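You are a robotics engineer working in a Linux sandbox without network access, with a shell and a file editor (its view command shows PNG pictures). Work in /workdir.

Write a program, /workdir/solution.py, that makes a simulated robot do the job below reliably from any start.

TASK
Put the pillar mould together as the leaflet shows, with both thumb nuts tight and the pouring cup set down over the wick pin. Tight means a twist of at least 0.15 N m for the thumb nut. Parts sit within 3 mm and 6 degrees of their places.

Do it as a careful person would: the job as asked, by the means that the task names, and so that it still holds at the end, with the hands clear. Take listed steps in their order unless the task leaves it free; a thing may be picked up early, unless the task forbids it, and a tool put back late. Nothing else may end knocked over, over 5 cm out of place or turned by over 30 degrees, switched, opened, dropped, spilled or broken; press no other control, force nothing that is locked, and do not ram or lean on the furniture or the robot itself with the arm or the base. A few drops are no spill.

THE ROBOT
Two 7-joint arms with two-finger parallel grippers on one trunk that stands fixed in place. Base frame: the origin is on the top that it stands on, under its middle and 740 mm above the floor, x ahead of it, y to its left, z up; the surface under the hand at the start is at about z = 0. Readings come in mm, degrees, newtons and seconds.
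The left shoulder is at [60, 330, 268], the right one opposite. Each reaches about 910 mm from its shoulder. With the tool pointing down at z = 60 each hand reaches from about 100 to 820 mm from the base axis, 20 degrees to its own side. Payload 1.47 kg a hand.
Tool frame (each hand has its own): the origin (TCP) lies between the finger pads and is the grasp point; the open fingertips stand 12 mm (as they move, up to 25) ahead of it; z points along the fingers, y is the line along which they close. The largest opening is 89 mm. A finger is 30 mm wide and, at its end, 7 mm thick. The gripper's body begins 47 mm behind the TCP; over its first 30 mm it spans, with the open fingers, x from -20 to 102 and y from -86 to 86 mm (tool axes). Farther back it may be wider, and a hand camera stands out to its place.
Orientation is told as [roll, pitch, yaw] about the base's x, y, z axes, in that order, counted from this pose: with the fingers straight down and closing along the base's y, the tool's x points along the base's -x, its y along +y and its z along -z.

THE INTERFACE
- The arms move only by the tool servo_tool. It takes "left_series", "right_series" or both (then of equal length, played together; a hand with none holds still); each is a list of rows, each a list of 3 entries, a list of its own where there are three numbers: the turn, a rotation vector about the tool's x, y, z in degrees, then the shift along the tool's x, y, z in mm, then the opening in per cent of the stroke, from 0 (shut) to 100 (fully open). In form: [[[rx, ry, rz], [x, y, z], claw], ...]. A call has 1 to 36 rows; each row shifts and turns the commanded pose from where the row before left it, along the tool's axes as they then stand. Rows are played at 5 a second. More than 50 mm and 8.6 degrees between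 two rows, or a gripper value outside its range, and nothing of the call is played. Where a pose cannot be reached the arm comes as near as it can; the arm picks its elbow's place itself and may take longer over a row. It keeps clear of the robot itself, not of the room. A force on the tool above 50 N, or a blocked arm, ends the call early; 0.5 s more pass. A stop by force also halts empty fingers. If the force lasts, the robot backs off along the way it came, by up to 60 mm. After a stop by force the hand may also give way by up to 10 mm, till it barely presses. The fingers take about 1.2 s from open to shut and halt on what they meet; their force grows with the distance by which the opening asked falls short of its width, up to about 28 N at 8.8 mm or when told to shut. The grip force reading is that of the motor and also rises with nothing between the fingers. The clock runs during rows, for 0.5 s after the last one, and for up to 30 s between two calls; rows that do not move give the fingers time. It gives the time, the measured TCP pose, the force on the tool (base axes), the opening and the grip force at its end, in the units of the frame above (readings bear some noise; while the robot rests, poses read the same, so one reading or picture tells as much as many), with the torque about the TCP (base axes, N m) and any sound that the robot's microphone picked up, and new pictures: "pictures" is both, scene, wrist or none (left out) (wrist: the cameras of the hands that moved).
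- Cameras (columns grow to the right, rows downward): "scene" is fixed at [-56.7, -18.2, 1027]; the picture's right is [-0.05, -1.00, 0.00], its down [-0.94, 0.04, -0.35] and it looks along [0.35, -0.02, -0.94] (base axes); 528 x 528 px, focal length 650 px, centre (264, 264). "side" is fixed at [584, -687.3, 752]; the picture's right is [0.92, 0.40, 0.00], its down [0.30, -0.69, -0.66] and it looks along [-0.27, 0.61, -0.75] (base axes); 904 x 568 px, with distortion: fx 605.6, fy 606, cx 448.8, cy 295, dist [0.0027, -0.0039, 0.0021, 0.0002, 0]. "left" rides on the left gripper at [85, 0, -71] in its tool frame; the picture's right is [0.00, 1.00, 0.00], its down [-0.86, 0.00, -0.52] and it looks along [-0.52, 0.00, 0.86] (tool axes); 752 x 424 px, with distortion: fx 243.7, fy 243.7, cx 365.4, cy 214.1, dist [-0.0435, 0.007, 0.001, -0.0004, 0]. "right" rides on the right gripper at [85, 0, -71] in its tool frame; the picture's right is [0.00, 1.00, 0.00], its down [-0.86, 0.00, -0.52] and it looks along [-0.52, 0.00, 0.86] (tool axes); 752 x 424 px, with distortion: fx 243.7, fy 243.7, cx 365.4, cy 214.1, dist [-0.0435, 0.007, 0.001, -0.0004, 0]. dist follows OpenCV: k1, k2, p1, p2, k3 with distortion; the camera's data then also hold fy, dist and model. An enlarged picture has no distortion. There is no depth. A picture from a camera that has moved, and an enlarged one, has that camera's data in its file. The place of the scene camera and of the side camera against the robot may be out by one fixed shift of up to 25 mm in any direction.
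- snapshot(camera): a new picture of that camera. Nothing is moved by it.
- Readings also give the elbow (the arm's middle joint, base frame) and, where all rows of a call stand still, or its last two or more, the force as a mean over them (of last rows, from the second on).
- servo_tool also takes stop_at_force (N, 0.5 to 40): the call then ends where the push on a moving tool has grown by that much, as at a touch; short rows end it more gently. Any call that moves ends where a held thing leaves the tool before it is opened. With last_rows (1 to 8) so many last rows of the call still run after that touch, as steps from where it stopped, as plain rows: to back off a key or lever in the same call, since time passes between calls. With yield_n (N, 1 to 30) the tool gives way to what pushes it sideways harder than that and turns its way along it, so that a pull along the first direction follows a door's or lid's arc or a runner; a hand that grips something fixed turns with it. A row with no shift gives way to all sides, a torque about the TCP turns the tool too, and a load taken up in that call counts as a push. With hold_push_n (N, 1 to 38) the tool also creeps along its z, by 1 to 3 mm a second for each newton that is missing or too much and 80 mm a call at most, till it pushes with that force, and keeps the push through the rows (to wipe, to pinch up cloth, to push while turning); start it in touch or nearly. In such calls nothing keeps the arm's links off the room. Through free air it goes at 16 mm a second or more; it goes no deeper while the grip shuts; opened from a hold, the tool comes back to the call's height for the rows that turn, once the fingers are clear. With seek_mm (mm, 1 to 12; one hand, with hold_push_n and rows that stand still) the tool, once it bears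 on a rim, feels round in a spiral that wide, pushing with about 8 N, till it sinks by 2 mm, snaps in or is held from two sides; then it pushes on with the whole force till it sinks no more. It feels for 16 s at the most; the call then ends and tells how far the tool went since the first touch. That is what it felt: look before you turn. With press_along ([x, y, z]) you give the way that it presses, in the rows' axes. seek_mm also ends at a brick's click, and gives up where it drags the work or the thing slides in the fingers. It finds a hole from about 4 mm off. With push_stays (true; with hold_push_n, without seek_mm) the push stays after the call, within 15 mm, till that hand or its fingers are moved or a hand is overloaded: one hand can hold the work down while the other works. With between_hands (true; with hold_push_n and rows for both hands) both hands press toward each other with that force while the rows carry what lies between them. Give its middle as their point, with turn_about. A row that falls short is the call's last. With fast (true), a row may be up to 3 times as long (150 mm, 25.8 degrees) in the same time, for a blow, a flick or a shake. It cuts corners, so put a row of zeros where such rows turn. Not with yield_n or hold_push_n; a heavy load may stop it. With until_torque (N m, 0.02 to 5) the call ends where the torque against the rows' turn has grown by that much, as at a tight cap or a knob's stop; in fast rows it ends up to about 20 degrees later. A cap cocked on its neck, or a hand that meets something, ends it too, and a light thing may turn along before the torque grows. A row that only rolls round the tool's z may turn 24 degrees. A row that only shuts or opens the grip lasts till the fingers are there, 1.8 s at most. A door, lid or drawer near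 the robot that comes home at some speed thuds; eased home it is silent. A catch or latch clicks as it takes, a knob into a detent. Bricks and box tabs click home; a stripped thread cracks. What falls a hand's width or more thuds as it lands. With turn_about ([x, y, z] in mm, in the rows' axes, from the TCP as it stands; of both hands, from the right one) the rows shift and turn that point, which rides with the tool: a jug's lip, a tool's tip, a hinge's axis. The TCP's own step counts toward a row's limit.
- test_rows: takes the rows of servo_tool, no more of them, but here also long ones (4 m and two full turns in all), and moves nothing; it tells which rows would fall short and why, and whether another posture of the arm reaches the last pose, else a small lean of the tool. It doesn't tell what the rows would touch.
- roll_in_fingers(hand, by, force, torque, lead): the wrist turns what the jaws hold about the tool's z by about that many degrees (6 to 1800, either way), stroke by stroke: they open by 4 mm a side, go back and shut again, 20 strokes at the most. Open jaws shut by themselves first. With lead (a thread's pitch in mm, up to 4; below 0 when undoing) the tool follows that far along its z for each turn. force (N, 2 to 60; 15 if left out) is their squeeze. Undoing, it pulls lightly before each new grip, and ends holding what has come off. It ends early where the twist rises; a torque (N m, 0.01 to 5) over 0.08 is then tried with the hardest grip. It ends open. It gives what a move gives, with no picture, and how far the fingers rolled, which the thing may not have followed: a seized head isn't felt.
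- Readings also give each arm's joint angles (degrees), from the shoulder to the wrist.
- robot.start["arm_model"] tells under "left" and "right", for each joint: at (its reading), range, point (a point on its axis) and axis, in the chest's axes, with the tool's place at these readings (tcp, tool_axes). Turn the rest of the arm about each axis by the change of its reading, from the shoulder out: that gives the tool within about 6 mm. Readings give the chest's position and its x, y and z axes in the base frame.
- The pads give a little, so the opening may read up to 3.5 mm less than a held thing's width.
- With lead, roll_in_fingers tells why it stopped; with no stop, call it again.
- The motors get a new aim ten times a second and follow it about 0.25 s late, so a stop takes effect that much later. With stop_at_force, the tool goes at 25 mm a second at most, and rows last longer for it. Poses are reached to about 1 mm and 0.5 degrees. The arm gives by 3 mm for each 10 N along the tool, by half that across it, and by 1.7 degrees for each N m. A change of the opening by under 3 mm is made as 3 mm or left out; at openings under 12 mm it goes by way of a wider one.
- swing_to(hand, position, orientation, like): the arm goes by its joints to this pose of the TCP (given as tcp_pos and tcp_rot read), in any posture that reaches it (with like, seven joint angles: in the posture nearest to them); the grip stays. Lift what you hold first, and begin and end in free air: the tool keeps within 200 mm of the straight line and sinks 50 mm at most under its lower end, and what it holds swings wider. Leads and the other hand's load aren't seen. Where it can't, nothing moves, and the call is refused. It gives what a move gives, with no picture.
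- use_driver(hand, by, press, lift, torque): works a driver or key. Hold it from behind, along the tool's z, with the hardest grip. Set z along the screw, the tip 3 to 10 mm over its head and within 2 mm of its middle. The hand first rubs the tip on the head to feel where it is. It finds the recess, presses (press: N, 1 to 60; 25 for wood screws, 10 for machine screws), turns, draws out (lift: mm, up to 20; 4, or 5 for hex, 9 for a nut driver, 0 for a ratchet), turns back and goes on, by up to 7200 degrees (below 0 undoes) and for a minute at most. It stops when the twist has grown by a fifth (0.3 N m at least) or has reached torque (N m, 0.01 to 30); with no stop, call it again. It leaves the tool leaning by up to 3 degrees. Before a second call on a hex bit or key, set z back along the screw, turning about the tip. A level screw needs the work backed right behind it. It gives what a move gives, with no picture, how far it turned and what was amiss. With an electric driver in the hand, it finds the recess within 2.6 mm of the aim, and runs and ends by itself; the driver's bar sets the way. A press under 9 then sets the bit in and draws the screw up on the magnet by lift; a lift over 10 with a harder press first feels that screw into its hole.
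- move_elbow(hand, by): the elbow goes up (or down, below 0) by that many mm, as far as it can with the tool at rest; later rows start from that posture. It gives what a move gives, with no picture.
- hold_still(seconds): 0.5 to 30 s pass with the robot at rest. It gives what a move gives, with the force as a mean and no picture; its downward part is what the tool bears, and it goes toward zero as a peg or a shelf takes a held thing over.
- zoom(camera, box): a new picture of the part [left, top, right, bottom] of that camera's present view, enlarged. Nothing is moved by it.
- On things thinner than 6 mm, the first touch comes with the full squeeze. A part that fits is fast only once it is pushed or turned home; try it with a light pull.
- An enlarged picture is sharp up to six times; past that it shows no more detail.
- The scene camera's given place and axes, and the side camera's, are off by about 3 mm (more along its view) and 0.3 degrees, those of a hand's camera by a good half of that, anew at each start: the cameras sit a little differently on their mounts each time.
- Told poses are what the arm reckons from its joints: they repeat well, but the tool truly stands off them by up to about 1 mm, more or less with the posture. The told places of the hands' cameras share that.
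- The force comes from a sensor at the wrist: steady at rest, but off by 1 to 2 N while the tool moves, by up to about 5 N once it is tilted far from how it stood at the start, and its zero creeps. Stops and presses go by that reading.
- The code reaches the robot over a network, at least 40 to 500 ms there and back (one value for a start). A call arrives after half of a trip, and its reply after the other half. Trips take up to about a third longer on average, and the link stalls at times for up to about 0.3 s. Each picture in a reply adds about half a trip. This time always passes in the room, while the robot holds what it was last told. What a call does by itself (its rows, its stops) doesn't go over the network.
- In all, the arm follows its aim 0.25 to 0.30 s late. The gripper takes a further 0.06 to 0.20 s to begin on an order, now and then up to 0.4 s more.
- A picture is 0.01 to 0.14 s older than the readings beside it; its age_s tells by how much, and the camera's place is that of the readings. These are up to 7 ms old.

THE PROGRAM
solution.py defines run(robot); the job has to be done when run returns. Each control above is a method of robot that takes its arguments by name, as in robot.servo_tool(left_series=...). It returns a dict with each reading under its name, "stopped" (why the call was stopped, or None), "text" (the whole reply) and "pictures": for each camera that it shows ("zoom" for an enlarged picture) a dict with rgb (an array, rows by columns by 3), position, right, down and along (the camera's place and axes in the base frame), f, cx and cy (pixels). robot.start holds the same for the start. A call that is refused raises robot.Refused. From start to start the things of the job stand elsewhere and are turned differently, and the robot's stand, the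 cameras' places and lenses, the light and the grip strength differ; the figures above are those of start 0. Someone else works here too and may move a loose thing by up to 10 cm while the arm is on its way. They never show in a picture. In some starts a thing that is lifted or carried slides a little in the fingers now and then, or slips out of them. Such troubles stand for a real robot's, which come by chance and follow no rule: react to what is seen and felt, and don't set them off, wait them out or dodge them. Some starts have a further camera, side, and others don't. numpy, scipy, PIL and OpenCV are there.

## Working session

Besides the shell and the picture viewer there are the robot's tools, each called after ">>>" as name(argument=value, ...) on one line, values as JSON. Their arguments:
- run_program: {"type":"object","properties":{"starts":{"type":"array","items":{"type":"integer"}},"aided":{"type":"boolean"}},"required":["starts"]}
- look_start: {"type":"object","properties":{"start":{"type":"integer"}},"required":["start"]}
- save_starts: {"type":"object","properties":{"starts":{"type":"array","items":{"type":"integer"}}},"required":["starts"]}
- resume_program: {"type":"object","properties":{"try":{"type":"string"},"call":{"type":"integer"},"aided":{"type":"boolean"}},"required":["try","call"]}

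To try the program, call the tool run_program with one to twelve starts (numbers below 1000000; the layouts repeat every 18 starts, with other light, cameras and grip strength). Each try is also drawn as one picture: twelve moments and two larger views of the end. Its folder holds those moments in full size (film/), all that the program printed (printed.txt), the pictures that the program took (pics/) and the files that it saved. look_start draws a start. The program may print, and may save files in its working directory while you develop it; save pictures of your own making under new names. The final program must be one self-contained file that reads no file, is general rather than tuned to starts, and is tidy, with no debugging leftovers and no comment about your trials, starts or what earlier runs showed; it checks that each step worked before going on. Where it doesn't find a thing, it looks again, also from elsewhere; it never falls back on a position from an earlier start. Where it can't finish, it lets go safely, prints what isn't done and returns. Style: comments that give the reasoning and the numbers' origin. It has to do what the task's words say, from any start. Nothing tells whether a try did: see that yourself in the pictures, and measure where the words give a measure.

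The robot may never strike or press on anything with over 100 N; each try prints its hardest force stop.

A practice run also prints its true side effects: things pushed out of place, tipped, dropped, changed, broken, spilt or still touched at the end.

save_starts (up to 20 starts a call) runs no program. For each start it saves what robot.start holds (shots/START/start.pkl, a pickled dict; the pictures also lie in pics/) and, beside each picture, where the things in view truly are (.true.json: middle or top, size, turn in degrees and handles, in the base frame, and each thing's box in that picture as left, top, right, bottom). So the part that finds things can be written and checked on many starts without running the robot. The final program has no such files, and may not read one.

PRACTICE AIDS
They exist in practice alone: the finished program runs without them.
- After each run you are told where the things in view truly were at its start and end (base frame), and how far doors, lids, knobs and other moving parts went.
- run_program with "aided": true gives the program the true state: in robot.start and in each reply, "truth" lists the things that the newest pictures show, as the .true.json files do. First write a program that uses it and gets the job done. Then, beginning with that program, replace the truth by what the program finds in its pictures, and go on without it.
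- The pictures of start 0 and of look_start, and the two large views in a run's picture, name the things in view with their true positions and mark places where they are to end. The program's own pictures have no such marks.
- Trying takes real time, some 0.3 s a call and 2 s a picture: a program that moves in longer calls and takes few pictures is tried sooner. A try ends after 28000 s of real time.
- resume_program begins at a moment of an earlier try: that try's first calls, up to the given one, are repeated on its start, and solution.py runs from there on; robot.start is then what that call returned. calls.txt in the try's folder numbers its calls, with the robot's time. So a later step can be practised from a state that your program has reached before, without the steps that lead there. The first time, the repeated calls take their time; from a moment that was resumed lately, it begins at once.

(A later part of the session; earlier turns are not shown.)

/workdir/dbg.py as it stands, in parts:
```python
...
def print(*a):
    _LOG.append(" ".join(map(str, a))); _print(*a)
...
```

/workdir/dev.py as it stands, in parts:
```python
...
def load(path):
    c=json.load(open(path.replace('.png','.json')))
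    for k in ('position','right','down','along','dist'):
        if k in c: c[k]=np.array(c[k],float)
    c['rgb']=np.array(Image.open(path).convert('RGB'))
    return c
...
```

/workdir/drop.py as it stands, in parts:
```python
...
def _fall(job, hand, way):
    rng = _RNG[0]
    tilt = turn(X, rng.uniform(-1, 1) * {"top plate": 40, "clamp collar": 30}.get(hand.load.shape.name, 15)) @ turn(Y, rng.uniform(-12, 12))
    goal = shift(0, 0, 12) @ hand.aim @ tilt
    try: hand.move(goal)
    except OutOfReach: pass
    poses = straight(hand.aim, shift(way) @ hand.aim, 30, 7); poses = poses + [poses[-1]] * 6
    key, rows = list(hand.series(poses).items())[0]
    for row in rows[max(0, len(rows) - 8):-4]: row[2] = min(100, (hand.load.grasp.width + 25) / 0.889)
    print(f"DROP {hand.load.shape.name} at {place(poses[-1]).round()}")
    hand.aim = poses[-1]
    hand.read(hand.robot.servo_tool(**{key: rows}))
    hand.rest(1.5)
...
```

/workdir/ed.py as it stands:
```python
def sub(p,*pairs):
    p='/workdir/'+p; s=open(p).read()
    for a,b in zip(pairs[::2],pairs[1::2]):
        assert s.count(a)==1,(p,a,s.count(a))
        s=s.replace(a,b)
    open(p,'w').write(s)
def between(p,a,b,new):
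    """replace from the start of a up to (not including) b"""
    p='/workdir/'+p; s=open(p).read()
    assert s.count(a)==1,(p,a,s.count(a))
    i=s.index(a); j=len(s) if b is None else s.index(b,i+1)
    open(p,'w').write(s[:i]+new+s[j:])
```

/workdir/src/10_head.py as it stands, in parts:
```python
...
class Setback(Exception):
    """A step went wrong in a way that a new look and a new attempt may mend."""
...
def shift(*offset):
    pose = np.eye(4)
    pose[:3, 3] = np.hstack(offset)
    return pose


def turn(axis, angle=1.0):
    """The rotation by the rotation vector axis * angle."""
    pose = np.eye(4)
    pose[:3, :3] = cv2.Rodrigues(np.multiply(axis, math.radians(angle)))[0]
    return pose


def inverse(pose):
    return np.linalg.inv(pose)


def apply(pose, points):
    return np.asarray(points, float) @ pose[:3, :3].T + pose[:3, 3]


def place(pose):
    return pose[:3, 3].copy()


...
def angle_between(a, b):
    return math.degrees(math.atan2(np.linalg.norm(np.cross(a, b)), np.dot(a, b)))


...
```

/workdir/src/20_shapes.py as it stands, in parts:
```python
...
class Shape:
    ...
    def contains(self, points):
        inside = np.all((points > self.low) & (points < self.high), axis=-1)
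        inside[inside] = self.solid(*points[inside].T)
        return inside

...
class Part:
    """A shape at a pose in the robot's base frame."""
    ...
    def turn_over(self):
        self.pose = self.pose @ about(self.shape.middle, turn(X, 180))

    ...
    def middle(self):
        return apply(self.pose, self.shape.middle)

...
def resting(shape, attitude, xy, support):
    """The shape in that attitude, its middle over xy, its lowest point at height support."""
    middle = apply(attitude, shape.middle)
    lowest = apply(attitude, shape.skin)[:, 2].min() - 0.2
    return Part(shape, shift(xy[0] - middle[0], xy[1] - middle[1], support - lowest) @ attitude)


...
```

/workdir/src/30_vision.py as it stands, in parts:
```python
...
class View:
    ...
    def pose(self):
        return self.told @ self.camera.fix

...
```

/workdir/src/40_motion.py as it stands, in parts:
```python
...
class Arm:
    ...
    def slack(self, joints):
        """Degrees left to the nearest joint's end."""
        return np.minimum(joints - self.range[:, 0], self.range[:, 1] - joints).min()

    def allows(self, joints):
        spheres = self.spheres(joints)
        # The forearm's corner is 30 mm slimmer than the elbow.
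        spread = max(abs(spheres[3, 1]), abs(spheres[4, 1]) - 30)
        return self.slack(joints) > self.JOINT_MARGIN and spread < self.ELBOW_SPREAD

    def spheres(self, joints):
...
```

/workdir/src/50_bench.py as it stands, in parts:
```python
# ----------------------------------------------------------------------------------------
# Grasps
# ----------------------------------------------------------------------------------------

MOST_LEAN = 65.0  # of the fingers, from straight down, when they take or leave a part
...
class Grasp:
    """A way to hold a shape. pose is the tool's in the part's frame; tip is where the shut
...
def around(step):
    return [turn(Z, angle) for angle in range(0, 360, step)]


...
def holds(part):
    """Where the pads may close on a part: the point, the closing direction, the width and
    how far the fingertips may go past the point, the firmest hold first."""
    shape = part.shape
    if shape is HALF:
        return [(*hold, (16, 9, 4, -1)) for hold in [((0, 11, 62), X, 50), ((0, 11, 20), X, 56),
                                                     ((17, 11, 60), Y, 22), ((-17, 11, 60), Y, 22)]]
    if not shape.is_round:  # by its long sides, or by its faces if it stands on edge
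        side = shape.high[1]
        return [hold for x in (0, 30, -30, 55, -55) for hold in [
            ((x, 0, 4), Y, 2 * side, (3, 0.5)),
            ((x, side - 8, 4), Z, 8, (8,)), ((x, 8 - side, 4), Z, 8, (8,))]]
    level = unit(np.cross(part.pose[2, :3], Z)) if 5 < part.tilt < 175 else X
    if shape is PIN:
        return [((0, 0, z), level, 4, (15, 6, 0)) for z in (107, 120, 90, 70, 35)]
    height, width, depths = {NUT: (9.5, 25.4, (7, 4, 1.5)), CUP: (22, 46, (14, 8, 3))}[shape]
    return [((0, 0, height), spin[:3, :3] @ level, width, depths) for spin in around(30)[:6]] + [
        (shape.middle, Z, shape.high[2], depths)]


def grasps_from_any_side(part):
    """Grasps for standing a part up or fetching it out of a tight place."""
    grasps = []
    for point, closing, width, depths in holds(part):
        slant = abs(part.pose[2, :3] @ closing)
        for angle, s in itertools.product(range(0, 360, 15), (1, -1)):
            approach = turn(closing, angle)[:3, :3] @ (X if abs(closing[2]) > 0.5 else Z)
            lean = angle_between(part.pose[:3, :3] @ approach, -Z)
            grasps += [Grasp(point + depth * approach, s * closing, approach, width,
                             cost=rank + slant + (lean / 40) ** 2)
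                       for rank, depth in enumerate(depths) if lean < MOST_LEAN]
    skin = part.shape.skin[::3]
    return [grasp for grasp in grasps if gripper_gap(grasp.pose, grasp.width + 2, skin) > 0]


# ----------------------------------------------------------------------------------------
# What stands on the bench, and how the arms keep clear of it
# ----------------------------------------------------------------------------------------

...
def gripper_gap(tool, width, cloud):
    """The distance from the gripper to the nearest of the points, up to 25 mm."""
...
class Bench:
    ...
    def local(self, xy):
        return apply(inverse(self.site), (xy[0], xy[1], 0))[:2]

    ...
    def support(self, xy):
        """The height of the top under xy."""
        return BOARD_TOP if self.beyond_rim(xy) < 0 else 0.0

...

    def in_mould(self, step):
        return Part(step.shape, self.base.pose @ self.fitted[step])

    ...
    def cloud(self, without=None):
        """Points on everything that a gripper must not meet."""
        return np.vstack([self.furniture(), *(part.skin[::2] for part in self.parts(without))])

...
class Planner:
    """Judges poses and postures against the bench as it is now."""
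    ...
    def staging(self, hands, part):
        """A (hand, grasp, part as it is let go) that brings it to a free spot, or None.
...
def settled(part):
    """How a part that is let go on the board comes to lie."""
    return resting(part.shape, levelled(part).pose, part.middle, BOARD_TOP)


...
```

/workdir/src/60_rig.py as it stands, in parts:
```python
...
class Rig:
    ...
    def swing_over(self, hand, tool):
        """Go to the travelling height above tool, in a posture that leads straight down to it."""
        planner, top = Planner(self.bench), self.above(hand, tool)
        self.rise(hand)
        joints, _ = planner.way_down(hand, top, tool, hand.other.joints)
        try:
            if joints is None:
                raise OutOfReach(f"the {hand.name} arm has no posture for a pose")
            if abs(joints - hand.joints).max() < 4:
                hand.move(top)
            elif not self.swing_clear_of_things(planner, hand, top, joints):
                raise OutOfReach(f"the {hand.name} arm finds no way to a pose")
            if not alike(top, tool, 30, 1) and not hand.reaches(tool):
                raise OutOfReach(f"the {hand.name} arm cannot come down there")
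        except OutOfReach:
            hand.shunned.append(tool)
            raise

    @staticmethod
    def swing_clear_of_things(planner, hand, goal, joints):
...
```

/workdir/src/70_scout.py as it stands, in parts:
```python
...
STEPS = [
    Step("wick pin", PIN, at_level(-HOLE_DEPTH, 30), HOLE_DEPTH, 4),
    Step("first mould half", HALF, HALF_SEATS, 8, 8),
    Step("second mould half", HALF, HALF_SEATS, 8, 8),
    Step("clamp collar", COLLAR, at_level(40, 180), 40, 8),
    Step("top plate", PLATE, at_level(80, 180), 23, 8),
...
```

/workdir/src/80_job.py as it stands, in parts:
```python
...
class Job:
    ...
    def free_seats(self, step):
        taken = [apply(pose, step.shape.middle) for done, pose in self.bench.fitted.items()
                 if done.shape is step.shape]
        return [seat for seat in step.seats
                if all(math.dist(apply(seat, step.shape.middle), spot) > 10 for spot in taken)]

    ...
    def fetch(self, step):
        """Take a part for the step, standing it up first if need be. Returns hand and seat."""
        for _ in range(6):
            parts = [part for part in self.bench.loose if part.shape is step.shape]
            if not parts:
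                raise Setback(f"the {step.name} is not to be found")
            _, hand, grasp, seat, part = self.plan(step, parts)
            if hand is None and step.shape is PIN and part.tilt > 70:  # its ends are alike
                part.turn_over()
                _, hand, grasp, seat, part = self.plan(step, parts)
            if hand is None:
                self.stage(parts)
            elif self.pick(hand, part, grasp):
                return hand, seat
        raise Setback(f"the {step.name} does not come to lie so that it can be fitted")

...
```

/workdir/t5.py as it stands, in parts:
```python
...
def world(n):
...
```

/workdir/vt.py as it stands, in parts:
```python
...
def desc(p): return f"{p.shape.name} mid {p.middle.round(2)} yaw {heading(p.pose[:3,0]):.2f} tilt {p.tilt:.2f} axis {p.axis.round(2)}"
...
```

```bash
cd /workdir && cat > e.py <<'EOF'
from ed import *
V='src/30_vision.py'; S='src/70_scout.py'; J='src/80_job.py'; R='src/60_rig.py'; B='src/50_bench.py'; M='src/40_motion.py'
between(B,'def grasps_from_any_side(part):','''

# ------''','''def grasps_from_any_side(part):
    """Grasps for standing a part up or fetching it out of a tight place."""
    grasps = []
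    for point, closing, width, depths in holds(part):
        slant = abs(part.pose[2, :3] @ closing)
        for angle, s in itertools.product(range(0, 360, 15), (1, -1)):
            approach = turn(closing, angle)[:3, :3] @ (X if abs(closing[2]) > 0.5 else Z)
            lean = angle_between(part.pose[:3, :3] @ approach, -Z)
            tips = [point + depth * approach for depth in depths]
            if part.shape in (NUT, CUP) and lean > 25:
                # Leaning pads get down to a low rim with their lower corners only.
                sideways = np.cross(closing, approach)
                tips.append(tips[-1] + 11.5 * sideways * np.sign(part.pose[2, :3] @ sideways))
            grasps += [Grasp(tip, s * closing, approach, width, rank + slant + (lean / 40) ** 2)
                       for rank, tip in enumerate(tips) if lean < MOST_LEAN]
    skin = part.shape.skin[::3]
    return [grasp for grasp in grasps if gripper_gap(grasp.pose, grasp.width + 2, skin) > 0]
''')
sub(M,'''        return self.slack(joints) > self.JOINT_MARGIN and spread < self.ELBOW_SPREAD
''','''        # With a part in the hand, the robot will not swing to or from a wrist that is turned over.
        return (self.slack(joints) > self.JOINT_MARGIN and spread < self.ELBOW_SPREAD
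                and abs(joints[4]) < 115)
''')
sub(R,'''            hand.shunned.append(tool)
''','''            hand.shunned.append(tool)
            if hand.load:
                hand.shunned.append(hand.load.origin @ hand.load.grasp.pose)
''')
sub(J,'''                raise Setback(f"the {step.name} is not to be found")
''','''                raise Setback(f"the {step.name} is not to be found")
            # One that has fallen on the mould would be in the other's way.
            parts = [part for part in parts if self.bench.on_mould(part)] or parts
''')
sub(B,'''    def in_mould(self, step):''','''    def on_mould(self, part):
        return (abs(apply(inverse(self.base.pose), part.skin)[:, :2]) < BASE.high[:2]).all(1).any()

    def in_mould(self, step):''')
EOF
python3 e.py
cat > t11.py <<'EOF'
"""random-pose planner test: python3 t11.py shape rest_deg count seed"""
from t5 import *
name,rests,count=sys.argv[1],sys.argv[2].split(','),int(sys.argv[3]); rng=np.random.default_rng(int(sys.argv[4]) if len(sys.argv)>4 else 0)
k=[i for i,s in enumerate(STEPS) if name in s.name][0]; step=STEPS[k]
for rest in rests:
  res=[]
  for it in range(count):
    n=int(rng.integers(18)); job=world(n); b=job.bench
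    for s in STEPS[:k]:
        b.loose.remove([p for p in b.loose if p.shape is s.shape][0]); seat=job.free_seats(s)[0]; b.fitted[s]=seat if s.shape is not NUT else shift(0,0,-6.5)@seat
    old=[p for p in b.loose if p.shape is step.shape][0]; b.loose.remove(old)
    att=turn({'x':X,'y':Y}[rest[0]],float(rest[1:]))
    while True:
        xy=old.middle[:2]+(b.base.middle-old.middle)[:2]*rng.uniform(0,1)+rng.normal(size=2)*45
        p=resting(step.shape,turn(Z,rng.uniform(0,360))@att,xy,b.support(xy))
        if len({b.support(c) for c in p.skin[::15]})==1 and b.local(xy)[1]<170 and not any(o.shape.contains(apply(inverse(o.pose),p.skin)).any() for o in b.parts()): break
    gap=cKDTree(b.cloud()).query(p.skin[::3])[0].min()
    b.loose.append(p); t=time.process_time(); path=[]; first=Part(p.shape,p.pose)
    for j in range(5):
        c,h,g,seat,_=job.plan(step,[p])
        if h is None and step.shape is PIN: p.turn_over(); c,h,g,seat,_=job.plan(step,[p])
        if h: break
        plan=Planner(b,p).staging(job.hands,p)
        if not plan: path.append('NONE'); break
        h2,g2,goal=plan
        path.append(f"{angle_between((p.pose@g2.pose)[:3,2],-Z):.0f}/{angle_between((goal.pose@g2.pose)[:3,2],-Z):.0f}>{settled(goal).tilt:.0f}")
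        p.pose=settled(goal).pose
    res.append(' '.join(path) or 'direct')
    if not h: print('FAIL',n,desc(first),'local',b.local(first.middle).round(),f'gap {gap:.0f}',path)
  print(name,rest,collections.Counter(res).most_common(),f'last cpu {time.process_time()-t:.0f}')
EOF
(timeout 550 python3 t11.py nut x180,x90,x42.5 12 > o1.txt 2>&1 &) ; timeout 550 python3 t11.py cup x180,x90,x55 10; sleep 20; cat o1.txt
```

```text
cup x180 [('45/45>90 30/60>0', 6), ('45/45>90 45/45>0', 4)] last cpu 5
cup x90 [('30/60>0', 3), ('41/60>0', 2), ('45/45>0', 2), ('0/0>90 45/45>0', 1), ('30/0>90 30/60>0', 1), ('52/45>0', 1)] last cpu 1
cup x55 [('25/30>0', 5), ('25/45>0', 3), ('10/45>0', 2)] last cpu 1
FAIL 11 thumb nut mid [379.71  60.4   16.  ] yaw -164.30 tilt 180.00 axis [-0.  0. -1.] local [-30.  67.] gap 10 ['NONE']
FAIL 17 thumb nut mid [376.61 -45.58  16.  ] yaw -97.55 tilt 180.00 axis [-0.  0. -1.] local [-24.  64.] gap 7 ['NONE']
nut x180 [('60/30>90 45/45>0', 9), ('NONE', 2), ('30/30>180 60/30>90 45/45>0', 1)] last cpu 2
FAIL 1 thumb nut mid [428.26 -12.12  21.45] yaw -32.31 tilt 90.00 axis [-0.53 -0.85  0.  ] local [42. 65.] gap 8 ['NONE']
nut x90 [('0/0>90 45/45>0', 4), ('45/45>0', 3), ('15/15>90 45/45>0', 2), ('45/45>90 45/45>0', 1), ('60/0>90 45/45>0', 1), ('NONE', 1)] last cpu 3
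FAIL 5 thumb nut mid [427.24 148.49  18.67] yaw 179.99 tilt 42.50 axis [0.   0.68 0.74] local [-68.  64.] gap 7 ['NONE']
FAIL 16 thumb nut mid [378.46 -38.55  18.67] yaw 33.39 tilt 42.50 axis [ 0.37 -0.56  0.74] local [19. 65.] gap 9 ['NONE']
nut x42.5 [('27/15>0', 5), ('NONE', 2), ('12/30>0', 2), ('21/30>0', 2), ('21/45>0', 1)] last cpu 1
```

```bash
cd /workdir && cat > e.py <<'EOF'
from ed import *
B='src/50_bench.py'
sub(B,'''            if part.shape in (NUT, CUP) and lean > 25:
                # Leaning pads get down to a low rim with their lower corners only.
                sideways = np.cross(closing, approach)
                tips.append(tips[-1] + 11.5 * sideways * np.sign(part.pose[2, :3] @ sideways))
''','''            if part.shape in (NUT, CUP):
                # With their corners the pads get down to a low rim, and in beside a wall.
                tips += [tips[-1] + way * np.cross(closing, approach) for way in (11.5, -11.5)]
''','''            grasps += [Grasp(tip, s * closing, approach, width, rank + slant + (lean / 40) ** 2)
''','''            grasps += [Grasp(tip, s * closing, approach, width,
                             cost=min(rank, len(depths)) + slant + (lean / 40) ** 2)
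''','for spin in around(30)[:6]] + [','for spin in around(15)[:12]] + [')
sub('t11.py','''        if len({b.support''','''        near=os.environ.get('NEAR')
        if near:
            xy=b.base.middle[:2]+rng.uniform(-1,1,2)*(45+step.shape.radius*1.3,80+step.shape.radius*1.3); top=near=='top'
            if top and not (abs(xy-b.base.middle[:2])<(42,77)).all(): continue
            p=resting(step.shape,turn(Z,rng.uniform(0,360))@att,xy,35 if top else 9)
        if len({b.support''','from t5 import *','from t5 import *\nimport os')
EOF
python3 e.py; (NEAR=top timeout 570 python3 t11.py nut x180,x90,x0 7 > o1.txt 2>&1 &) ; NEAR=1 timeout 570 python3 t11.py nut x180,x90,x0 8; sleep 5; cat o1.txt
```

```text
FAIL 15 thumb nut mid [370.48 102.31  16.  ] yaw -97.38 tilt 180.00 axis [-0.  0. -1.] local [-22.  57.] gap 1 ['NONE']
nut x180 [('0/0>180 60/30>90 45/45>0', 4), ('60/30>90 45/45>0', 3), ('NONE', 1)] last cpu 12
nut x90 [('15/15>90 45/45>0', 4), ('15/0>90 45/45>0', 2), ('15/0>90 0/0>90 45/45>0', 1), ('0/0>90 45/45>0', 1)] last cpu 7
nut x0 [('15/15>0', 7), ('direct', 1)] last cpu 0
```

```bash
cd /workdir && sleep 60; cat o1.txt; (NEAR=top timeout 500 python3 t11.py half x180,x90,x-90,y90,x0 5 > o2.txt 2>&1 &) ; NEAR=1 timeout 500 python3 t11.py half x180,x90,x-90,y90,x0 6; cat o1.txt o2.txt
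```

```text
half x180 [('45/45>90 45/45>0', 4), ('30/60>90 45/45>0', 1), ('60/30>90 45/45>0', 1)] last cpu 4
half x90 [('30/60>0', 4), ('0/0>90 45/45>0', 2)] last cpu 1
half x-90 [('30/60>0', 3), ('0/0>90 30/60>0', 1), ('0/0>90 45/45>0', 1), ('30/30>90 45/45>0', 1)] last cpu 3
FAIL 2 mould half mid [230.97 145.61  37.  ] yaw 100.83 tilt 90.00 axis [-0.19  0.98  0.  ] local [-66. -82.] gap 5 ['NONE']
half y90 [('45/45>0', 4), ('NONE', 1), ('30/60>0', 1)] last cpu 1
half x0 [('direct', 6)] last cpu 0
half x180 [('45/45>90 45/45>0', 2), ('45/45>90 30/60>0', 2), ('60/30>90 45/45>0', 1)] last cpu 5
half x90 [('45/45>0', 2), ('60/30>0', 1), ('15/15>90 45/45>0', 1), ('30/60>0', 1)] last cpu 3
FAIL 0 mould half mid [325.17 -76.35  46.  ] yaw 9.88 tilt 90.00 axis [-0.17  0.99  0.  ] local [  6. -38.] gap 2 ['NONE']
FAIL 7 mould half mid [401.05 -85.44  46.  ] yaw 3.12 tilt 90.00 axis [-0.05  1.    0.  ] local [15. 38.] gap 2 ['NONE']
FAIL 6 mould half mid [ 327.14 -160.8    46.  ] yaw 3.48 tilt 90.00 axis [-0.06  1.    0.  ] local [ 41. -36.] gap 2 ['NONE']
half x-90 [('NONE', 3), ('30/60>0', 1), ('45/45>0', 1)] last cpu 1
half y90 [('30/60>0', 3), ('45/45>0', 2)] last cpu 2
half x0 [('direct', 4), ('0/0>0', 1)] last cpu 1
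```

```bash
cd /workdir && cat o1.txt; pkill -f t11.py
cat > e.py <<'EOF'
from ed import *
sub('drop.py','''    goal = shift(0, 0, 12) @ hand.aim @ tilt
''','''    goal = shift(0, 0, 12) @ hand.aim @ tilt
    if hand.pose[2, 2] > -0.9: goal = hand.aim
''')
EOF
python3 e.py; ./D '{"mould half":1,"thumb nut":3}' 0.5 7
```

```text
2523 lines
```

>>> run_program(starts=[26,27,28,30], aided=true)

```text
start 26: the program ran to its end; ended at 3404 s after 2043 calls; force stops 0; side effects: pillar nut2 on the floor; picture: runs/023_start26/film.png
truly, at the start (base frame, mm): wick pin middle [363.0, 180.0, 75.0], turned -90.0 degrees; mould half middle [201.0, -57.0, 49.0], turned -4.0 degrees; mould half middle [195.0, 63.0, 49.0], turned 33.0 degrees; clamp collar middle [248.0, -190.0, 21.0], turned -90.0 degrees; top plate middle [353.0, -190.0, 21.0], turned -90.0 degrees; pouring cup middle [288.0, 286.0, 25.0], turned 157.0 degrees; thumb nut middle [434.0, 56.0, 16.0], turned -137.0 degrees; thumb nut middle [449.0, -307.0, 16.0], turned -21.0 degrees; mould base middle [313.0, 30.0, 70.0], turned -90.0 degrees; pillar mould leaflet middle [590.0, 30.0, 133.0], turned -90.0 degrees; grey work board middle [323.0, 30.0, 17.0], turned -90.0 degrees
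truly, at the end (base frame, mm): wick pin middle [311.0, 31.0, 75.0], turned -121.0 degrees; mould half middle [325.0, 30.0, 67.0], turned -90.0 degrees; mould half middle [302.0, 30.0, 67.0], turned 90.0 degrees; clamp collar middle [314.0, 30.0, 71.0], turned -90.0 degrees; top plate middle [313.0, 30.0, 111.0], turned -90.0 degrees; pouring cup middle [288.0, 286.0, 25.0], turned 157.0 degrees; thumb nut middle [313.0, -26.0, 122.0], turned -71.0 degrees; thumb nut middle [-570.0, 647.0, -733.0], turned -16.0 degrees
DROP mould half at [240.  48. 261.]
Setback while trying to fit the first mould half: the mould half has slipped out of the fingers.
Setback while trying to fit the second mould half: the right arm finds no way to a pose.
Setback while trying to fit the second mould half: the right arm fell short of a pose.
Setback while trying to fit the second mould half: the mould half has slipped out of the fingers.
Setback while trying to fit the top plate: the top plate is not on its seat.
DROP thumb nut at [300.  -8. 208.]
Setback while trying to fit the first thumb nut: the first thumb nut is not on its seat.
DROP thumb nut at [318. -28. 207.]
Setback while trying to fit the first thumb nut: the first thumb nut is not on its seat.
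Setback while trying to fit the first thumb nut: the fingers touched something beside the thumb nut.
Setback while trying to fit the first thumb nut: the fingers touched something beside the thumb nut.
Setback while trying to fit the first thumb nut: the thumb nut has slipped out of the fingers.
DROP thumb nut at [295. -48. 208.]
Setback while trying to fit the first thumb nut: the thumb nut has slipped out of the fingers.
Setback while trying to fit the first thumb nut: the thumb nut has slipped out of the fingers.
Setback while trying to fit the second thumb nut: the fingers touched something beside the thumb nut.
Setback while trying to fit the second thumb nut: no hand gets at the thumb nut.
Setback while trying to fit the second thumb nut: no hand gets at the thumb nut.
Setback while trying to fit the second thumb nut: no hand gets at the thumb nut.
Setback while trying to fit the second thumb nut: no hand gets at the thumb nut.
Setback while trying to fit the second thumb nut: no hand gets at the thumb nut.
Setback while trying to fit the second thumb nut: no hand gets at the thumb nut.
Setback while trying to fit the second thumb nut: no hand gets at the thumb nut.
Setback while trying to fit the second thumb nut: the thumb nut is not where it was.
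Giving up: too many setbacks. Not done: fit the second thumb nut, tighten the second thumb nut, fit the pouring cup, check the wick pin.
cpu 377 pictures 706 calls 2032

start 27: the program ran to its end; ended at 557 s after 425 calls; force stops 0; side effects: none; picture: runs/023_start27/film.png
truly, at the start (base frame, mm): wick pin middle [413.0, 180.0, 75.0], turned -90.0 degrees; mould half middle [257.0, 357.0, 49.0], turned 119.0 degrees; mould half middle [261.0, 266.0, 49.0], turned 99.0 degrees; clamp collar middle [298.0, -190.0, 21.0], turned -90.0 degrees; top plate middle [403.0, -190.0, 21.0], turned -90.0 degrees; pouring cup middle [460.0, 294.0, 25.0], turned -77.0 degrees; thumb nut middle [465.0, -61.0, 16.0], turned -84.0 degrees; thumb nut middle [465.0, -259.0, 16.0], turned 106.0 degrees; mould base middle [363.0, 30.0, 70.0], turned -90.0 degrees; grey work board middle [373.0, 30.0, 17.0], turned -90.0 degrees; pillar mould leaflet middle [646.0, 40.0, 133.0], turned -90.0 degrees
truly, at the end (base frame, mm): wick pin middle [365.0, 30.0, 75.0], turned -120.0 degrees; mould half middle [352.0, 30.0, 67.0], turned 90.0 degrees; mould half middle [282.0, 214.0, 20.0], turned 102.0 degrees; clamp collar middle [298.0, -190.0, 21.0], turned -90.0 degrees; top plate middle [403.0, -190.0, 21.0], turned -90.0 degrees; pouring cup middle [460.0, 294.0, 25.0], turned -77.0 degrees; thumb nut middle [465.0, -61.0, 16.0], turned -84.0 degrees; thumb nut middle [465.0, -259.0, 16.0], turned 106.0 degrees
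DROP mould half at [296. 174. 261.]
Setback while trying to fit the first mould half: the mould half has slipped out of the fingers.
Setback while trying to fit the second mould half: the right arm finds no way to a pose.
Setback while trying to fit the second mould half: the mould half has slipped out of the fingers.
Setback while trying to fit the second mould half: the mould half has slipped out of the fingers.
Setback while trying to fit the second mould half: the mould half is not where it was.
Setback while trying to fit the second mould half: the right arm finds no way to a pose.
Setback while trying to fit the second mould half: the right arm finds no way to a pose.
Setback while trying to fit the second mould half: the right arm cannot come down there.
Setback while trying to fit the second mould half: the right arm cannot come down there.
Setback while trying to fit the second mould half: the right arm cannot come down there.
Giving up: too many setbacks. Not done: fit the second mould half, fit the clamp collar, fit the top plate, fit the first thumb nut, tighten the first thumb nut, fit the second thumb nut, tighten the second thumb nut, fit the pouring cup, check the wick pin.
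cpu 47 pictures 130 calls 416

start 28: the program ran to its end; ended at 1603 s after 847 calls; force stops 0; side effects: none; picture: runs/023_start28/film.png
truly, at the start (base frame, mm): wick pin middle [413.0, 180.0, 75.0], turned -90.0 degrees; mould half middle [234.0, 50.0, 20.0], turned 162.0 degrees; mould half middle [232.0, 174.0, 49.0], turned 127.0 degrees; clamp collar middle [298.0, -190.0, 21.0], turned -90.0 degrees; top plate middle [403.0, -190.0, 21.0], turned -90.0 degrees; pouring cup middle [382.0, 303.0, 25.0], turned -100.0 degrees; thumb nut middle [467.0, 35.0, 16.0], turned -167.0 degrees; thumb nut middle [351.0, -295.0, 16.0], turned -62.0 degrees; mould base middle [363.0, 30.0, 70.0], turned -90.0 degrees; grey work board middle [373.0, 30.0, 17.0], turned -90.0 degrees; pillar mould leaflet middle [650.0, 51.0, 133.0], turned -90.0 degrees
truly, at the end (base frame, mm): wick pin middle [363.0, 30.0, 75.0], turned -120.0 degrees; mould half middle [374.0, 30.0, 67.0], turned -90.0 degrees; mould half middle [351.0, 30.0, 67.0], turned 90.0 degrees; clamp collar middle [363.0, 29.0, 71.0], turned -90.0 degrees; top plate middle [363.0, 30.0, 111.0], turned -90.0 degrees; pouring cup middle [382.0, 303.0, 25.0], turned -100.0 degrees; thumb nut middle [363.0, -27.0, 122.0], turned -145.0 degrees; thumb nut middle [363.0, 85.0, 128.0], turned 42.0 degrees
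DROP mould half at [245. 152. 262.]
Setback while trying to fit the first mould half: the mould half has slipped out of the fingers.
Setback while trying to fit the first mould half: the mould half is not where it was.
DROP thumb nut at [442.  34. 207.]
Setback while trying to fit the first thumb nut: the thumb nut has slipped out of the fingers.
DROP thumb nut at [340.  -1. 207.]
Setback while trying to fit the first thumb nut: the first thumb nut is not on its seat.
DROP thumb nut at [ 455. -285.  208.]
Setback while trying to fit the first thumb nut: the thumb nut has slipped out of the fingers.
Setback while trying to fit the first thumb nut: the right arm finds no way to a pose.
Setback while trying to fit the second thumb nut: the second thumb nut does not come to lie so that it can be fitted.
The mould is put together, both nuts are tight and the cup is on.
cpu 79 pictures 209 calls 843

start 30: the program ran to its end; ended at 1140 s after 581 calls; force stops 0; side effects: none; picture: runs/023_start30/film.png
truly, at the start (base frame, mm): wick pin middle [413.0, 230.0, 75.0], turned -90.0 degrees; mould half middle [270.0, 27.0, 49.0], turned 123.0 degrees; mould half middle [253.0, 205.0, 49.0], turned 62.0 degrees; clamp collar middle [298.0, -140.0, 21.0], turned -90.0 degrees; top plate middle [403.0, -140.0, 21.0], turned -90.0 degrees; pouring cup middle [478.0, 404.0, 25.0], turned 75.0 degrees; thumb nut middle [461.0, 31.0, 16.0], turned -3.0 degrees; thumb nut middle [331.0, -247.0, 16.0], turned 114.0 degrees; mould base middle [363.0, 80.0, 70.0], turned -90.0 degrees; grey work board middle [373.0, 80.0, 17.0], turned -90.0 degrees; pillar mould leaflet middle [640.0, 80.0, 133.0], turned -90.0 degrees
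truly, at the end (base frame, mm): wick pin middle [363.0, 80.0, 75.0], turned -110.0 degrees; mould half middle [373.0, 80.0, 67.0], turned -90.0 degrees; mould half middle [351.0, 80.0, 67.0], turned 90.0 degrees; clamp collar middle [363.0, 80.0, 71.0], turned -90.0 degrees; top plate middle [362.0, 80.0, 111.0], turned -90.0 degrees; pouring cup middle [478.0, 404.0, 25.0], turned 75.0 degrees; thumb nut middle [363.0, 136.0, 128.0], turned -63.0 degrees; thumb nut middle [363.0, 24.0, 122.0], turned -133.0 degrees
DROP mould half at [270.  25. 260.]
Setback while trying to fit the first mould half: the mould half has slipped out of the fingers.
Setback while trying to fit the first thumb nut: the thumb nut has slipped out of the fingers.
DROP thumb nut at [374.  18. 207.]
Setback while trying to fit the first thumb nut: the first thumb nut is not on its seat.
DROP thumb nut at [ 443. -197.  207.]
Setback while trying to fit the first thumb nut: the thumb nut has slipped out of the fingers.
The mould is put together, both nuts are tight and the cup is on.
cpu 49 pictures 169 calls 581
```

```bash
cd /workdir; ls; wc -l src/*.py; grep REFUSED runs/023_start2*/log.txt | cut -c1-260 | head -40
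```

```text
D
L
build.sh
dbg.py
dev.py
drop.py
e.py
ed.py
exp_base.py
k1.py
m1.pkl
m1.py
m1f.py
m2.py
meas.py
mont.py
o1.txt
o2.txt
pics
runs
shots
solution.py
src
src_015
start0
t1.py
t10.py
t11.py
t2.py
t3.py
t4.py
t5.py
t6.py
t7.py
t8.py
t9.py
v
vt.py
xp1.py
   116 src/10_head.py
   247 src/20_shapes.py
   551 src/30_vision.py
   254 src/40_motion.py
   387 src/50_bench.py
   109 src/60_rig.py
   371 src/70_scout.py
   335 src/80_job.py
  2370 total
runs/023_start26/log.txt:   REFUSED swing_to swing<swing_clear_of_things (400,-220,330) (0,0,-180) (18,-24,0,123,-0,80,18) it found no way there; nothing moved
runs/023_start26/log.txt:   REFUSED swing_to swing<swing_clear_of_things (400,-220,330) (0,0,-180) (-1,-25,15,123,6,81,12) it found no way there; nothing moved
runs/023_start26/log.txt:   REFUSED swing_to swing<swing_clear_of_things (400,-220,330) (0,0,-180) (37,-25,-15,123,-6,81,24) it found no way there; nothing moved
runs/023_start26/log.txt:   REFUSED swing_to swing<swing_clear_of_things (219,200,195) (0,0,0) (73,17,0,100,0,62,-107) it found no way there; nothing moved
runs/023_start26/log.txt:   REFUSED swing_to swing<swing_clear_of_things (219,200,195) (0,0,0) (73,17,0,100,0,62,-107) it found no way there; nothing moved
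runs/023_start26/log.txt:   REFUSED swing_to swing<swing_clear_of_things (219,200,195) (0,0,0) (73,17,0,100,0,62,-107) it found no way there; nothing moved
runs/023_start26/log.txt:   REFUSED swing_to swing<swing_clear_of_things (219,200,195) (0,0,0) (73,17,0,100,0,62,-107) it found no way there; nothing moved
runs/023_start26/log.txt:   REFUSED swing_to swing<swing_clear_of_things (213,195,195) (0,0,-20) (74,16,0,102,0,62,-86) it found no way there; nothing moved
runs/023_start26/log.txt:   REFUSED swing_to swing<swing_clear_of_things (213,195,195) (0,0,-20) (74,16,0,102,0,62,-86) it found no way there; nothing moved
runs/023_start26/log.txt:   REFUSED swing_to swing<swing_clear_of_things (213,195,195) (0,0,-20) (74,16,0,102,0,62,-86) it found no way there; nothing moved
runs/023_start26/log.txt:   REFUSED swing_to swing<swing_clear_of_things (213,195,195) (0,0,-20) (74,16,0,102,0,62,-86) it found no way there; nothing moved
runs/023_start27/log.txt:   REFUSED swing_to swing<swing_clear_of_things (270,213,204) (0,45,-135) (74,21,15,107,110,-35,-84) it found no way there; nothing moved
runs/023_start27/log.txt:   REFUSED swing_to swing<swing_clear_of_things (270,213,204) (0,45,-135) (74,21,15,107,110,-35,-84) it found no way there; nothing moved
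runs/023_start27/log.txt:   REFUSED swing_to swing<swing_clear_of_things (270,213,204) (0,45,-135) (74,21,15,107,110,-35,-84) it found no way there; nothing moved
runs/023_start27/log.txt:   REFUSED swing_to swing<swing_clear_of_things (243,206,196) (-0,-45,12) (84,13,0,115,-58,52,-70) it found no way there; nothing moved
runs/023_start27/log.txt:   REFUSED swing_to swing<swing_clear_of_things (243,206,196) (-0,-45,12) (84,13,0,115,-58,52,-70) it found no way there; nothing moved
runs/023_start27/log.txt:   REFUSED swing_to swing<swing_clear_of_things (243,206,196) (-0,-45,12) (84,13,0,115,-58,52,-70) it found no way there; nothing moved
runs/023_start27/log.txt:   REFUSED swing_to swing<swing_clear_of_things (244,206,196) (0,45,-168) (84,13,0,115,-58,52,110) it found no way there; nothing moved
runs/023_start27/log.txt:   REFUSED swing_to swing<swing_clear_of_things (244,206,196) (0,45,-168) (84,13,0,115,-58,52,110) it found no way there; nothing moved
runs/023_start27/log.txt:   REFUSED swing_to swing<swing_clear_of_things (244,206,196) (0,45,-168) (84,13,0,115,-58,52,110) it found no way there; nothing moved
runs/023_start28/log.txt:   REFUSED swing_to swing<swing_clear_of_things (471,-329,196) (-0,-45,120) (-17,16,0,107,29,93,35) it found no way there; nothing moved
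runs/023_start28/log.txt:   REFUSED swing_to swing<swing_clear_of_things (400,-220,330) (0,0,-180) (18,-24,0,123,-0,80,18) it found no way there; nothing moved
runs/023_start28/log.txt:   REFUSED swing_to swing<swing_clear_of_things (400,-220,330) (0,0,-180) (-1,-25,15,123,6,81,12) it found no way there; nothing moved
runs/023_start28/log.txt:   REFUSED swing_to swing<swing_clear_of_things (400,-220,330) (0,0,-180) (37,-25,-15,123,-6,81,24) it found no way there; nothing moved
```

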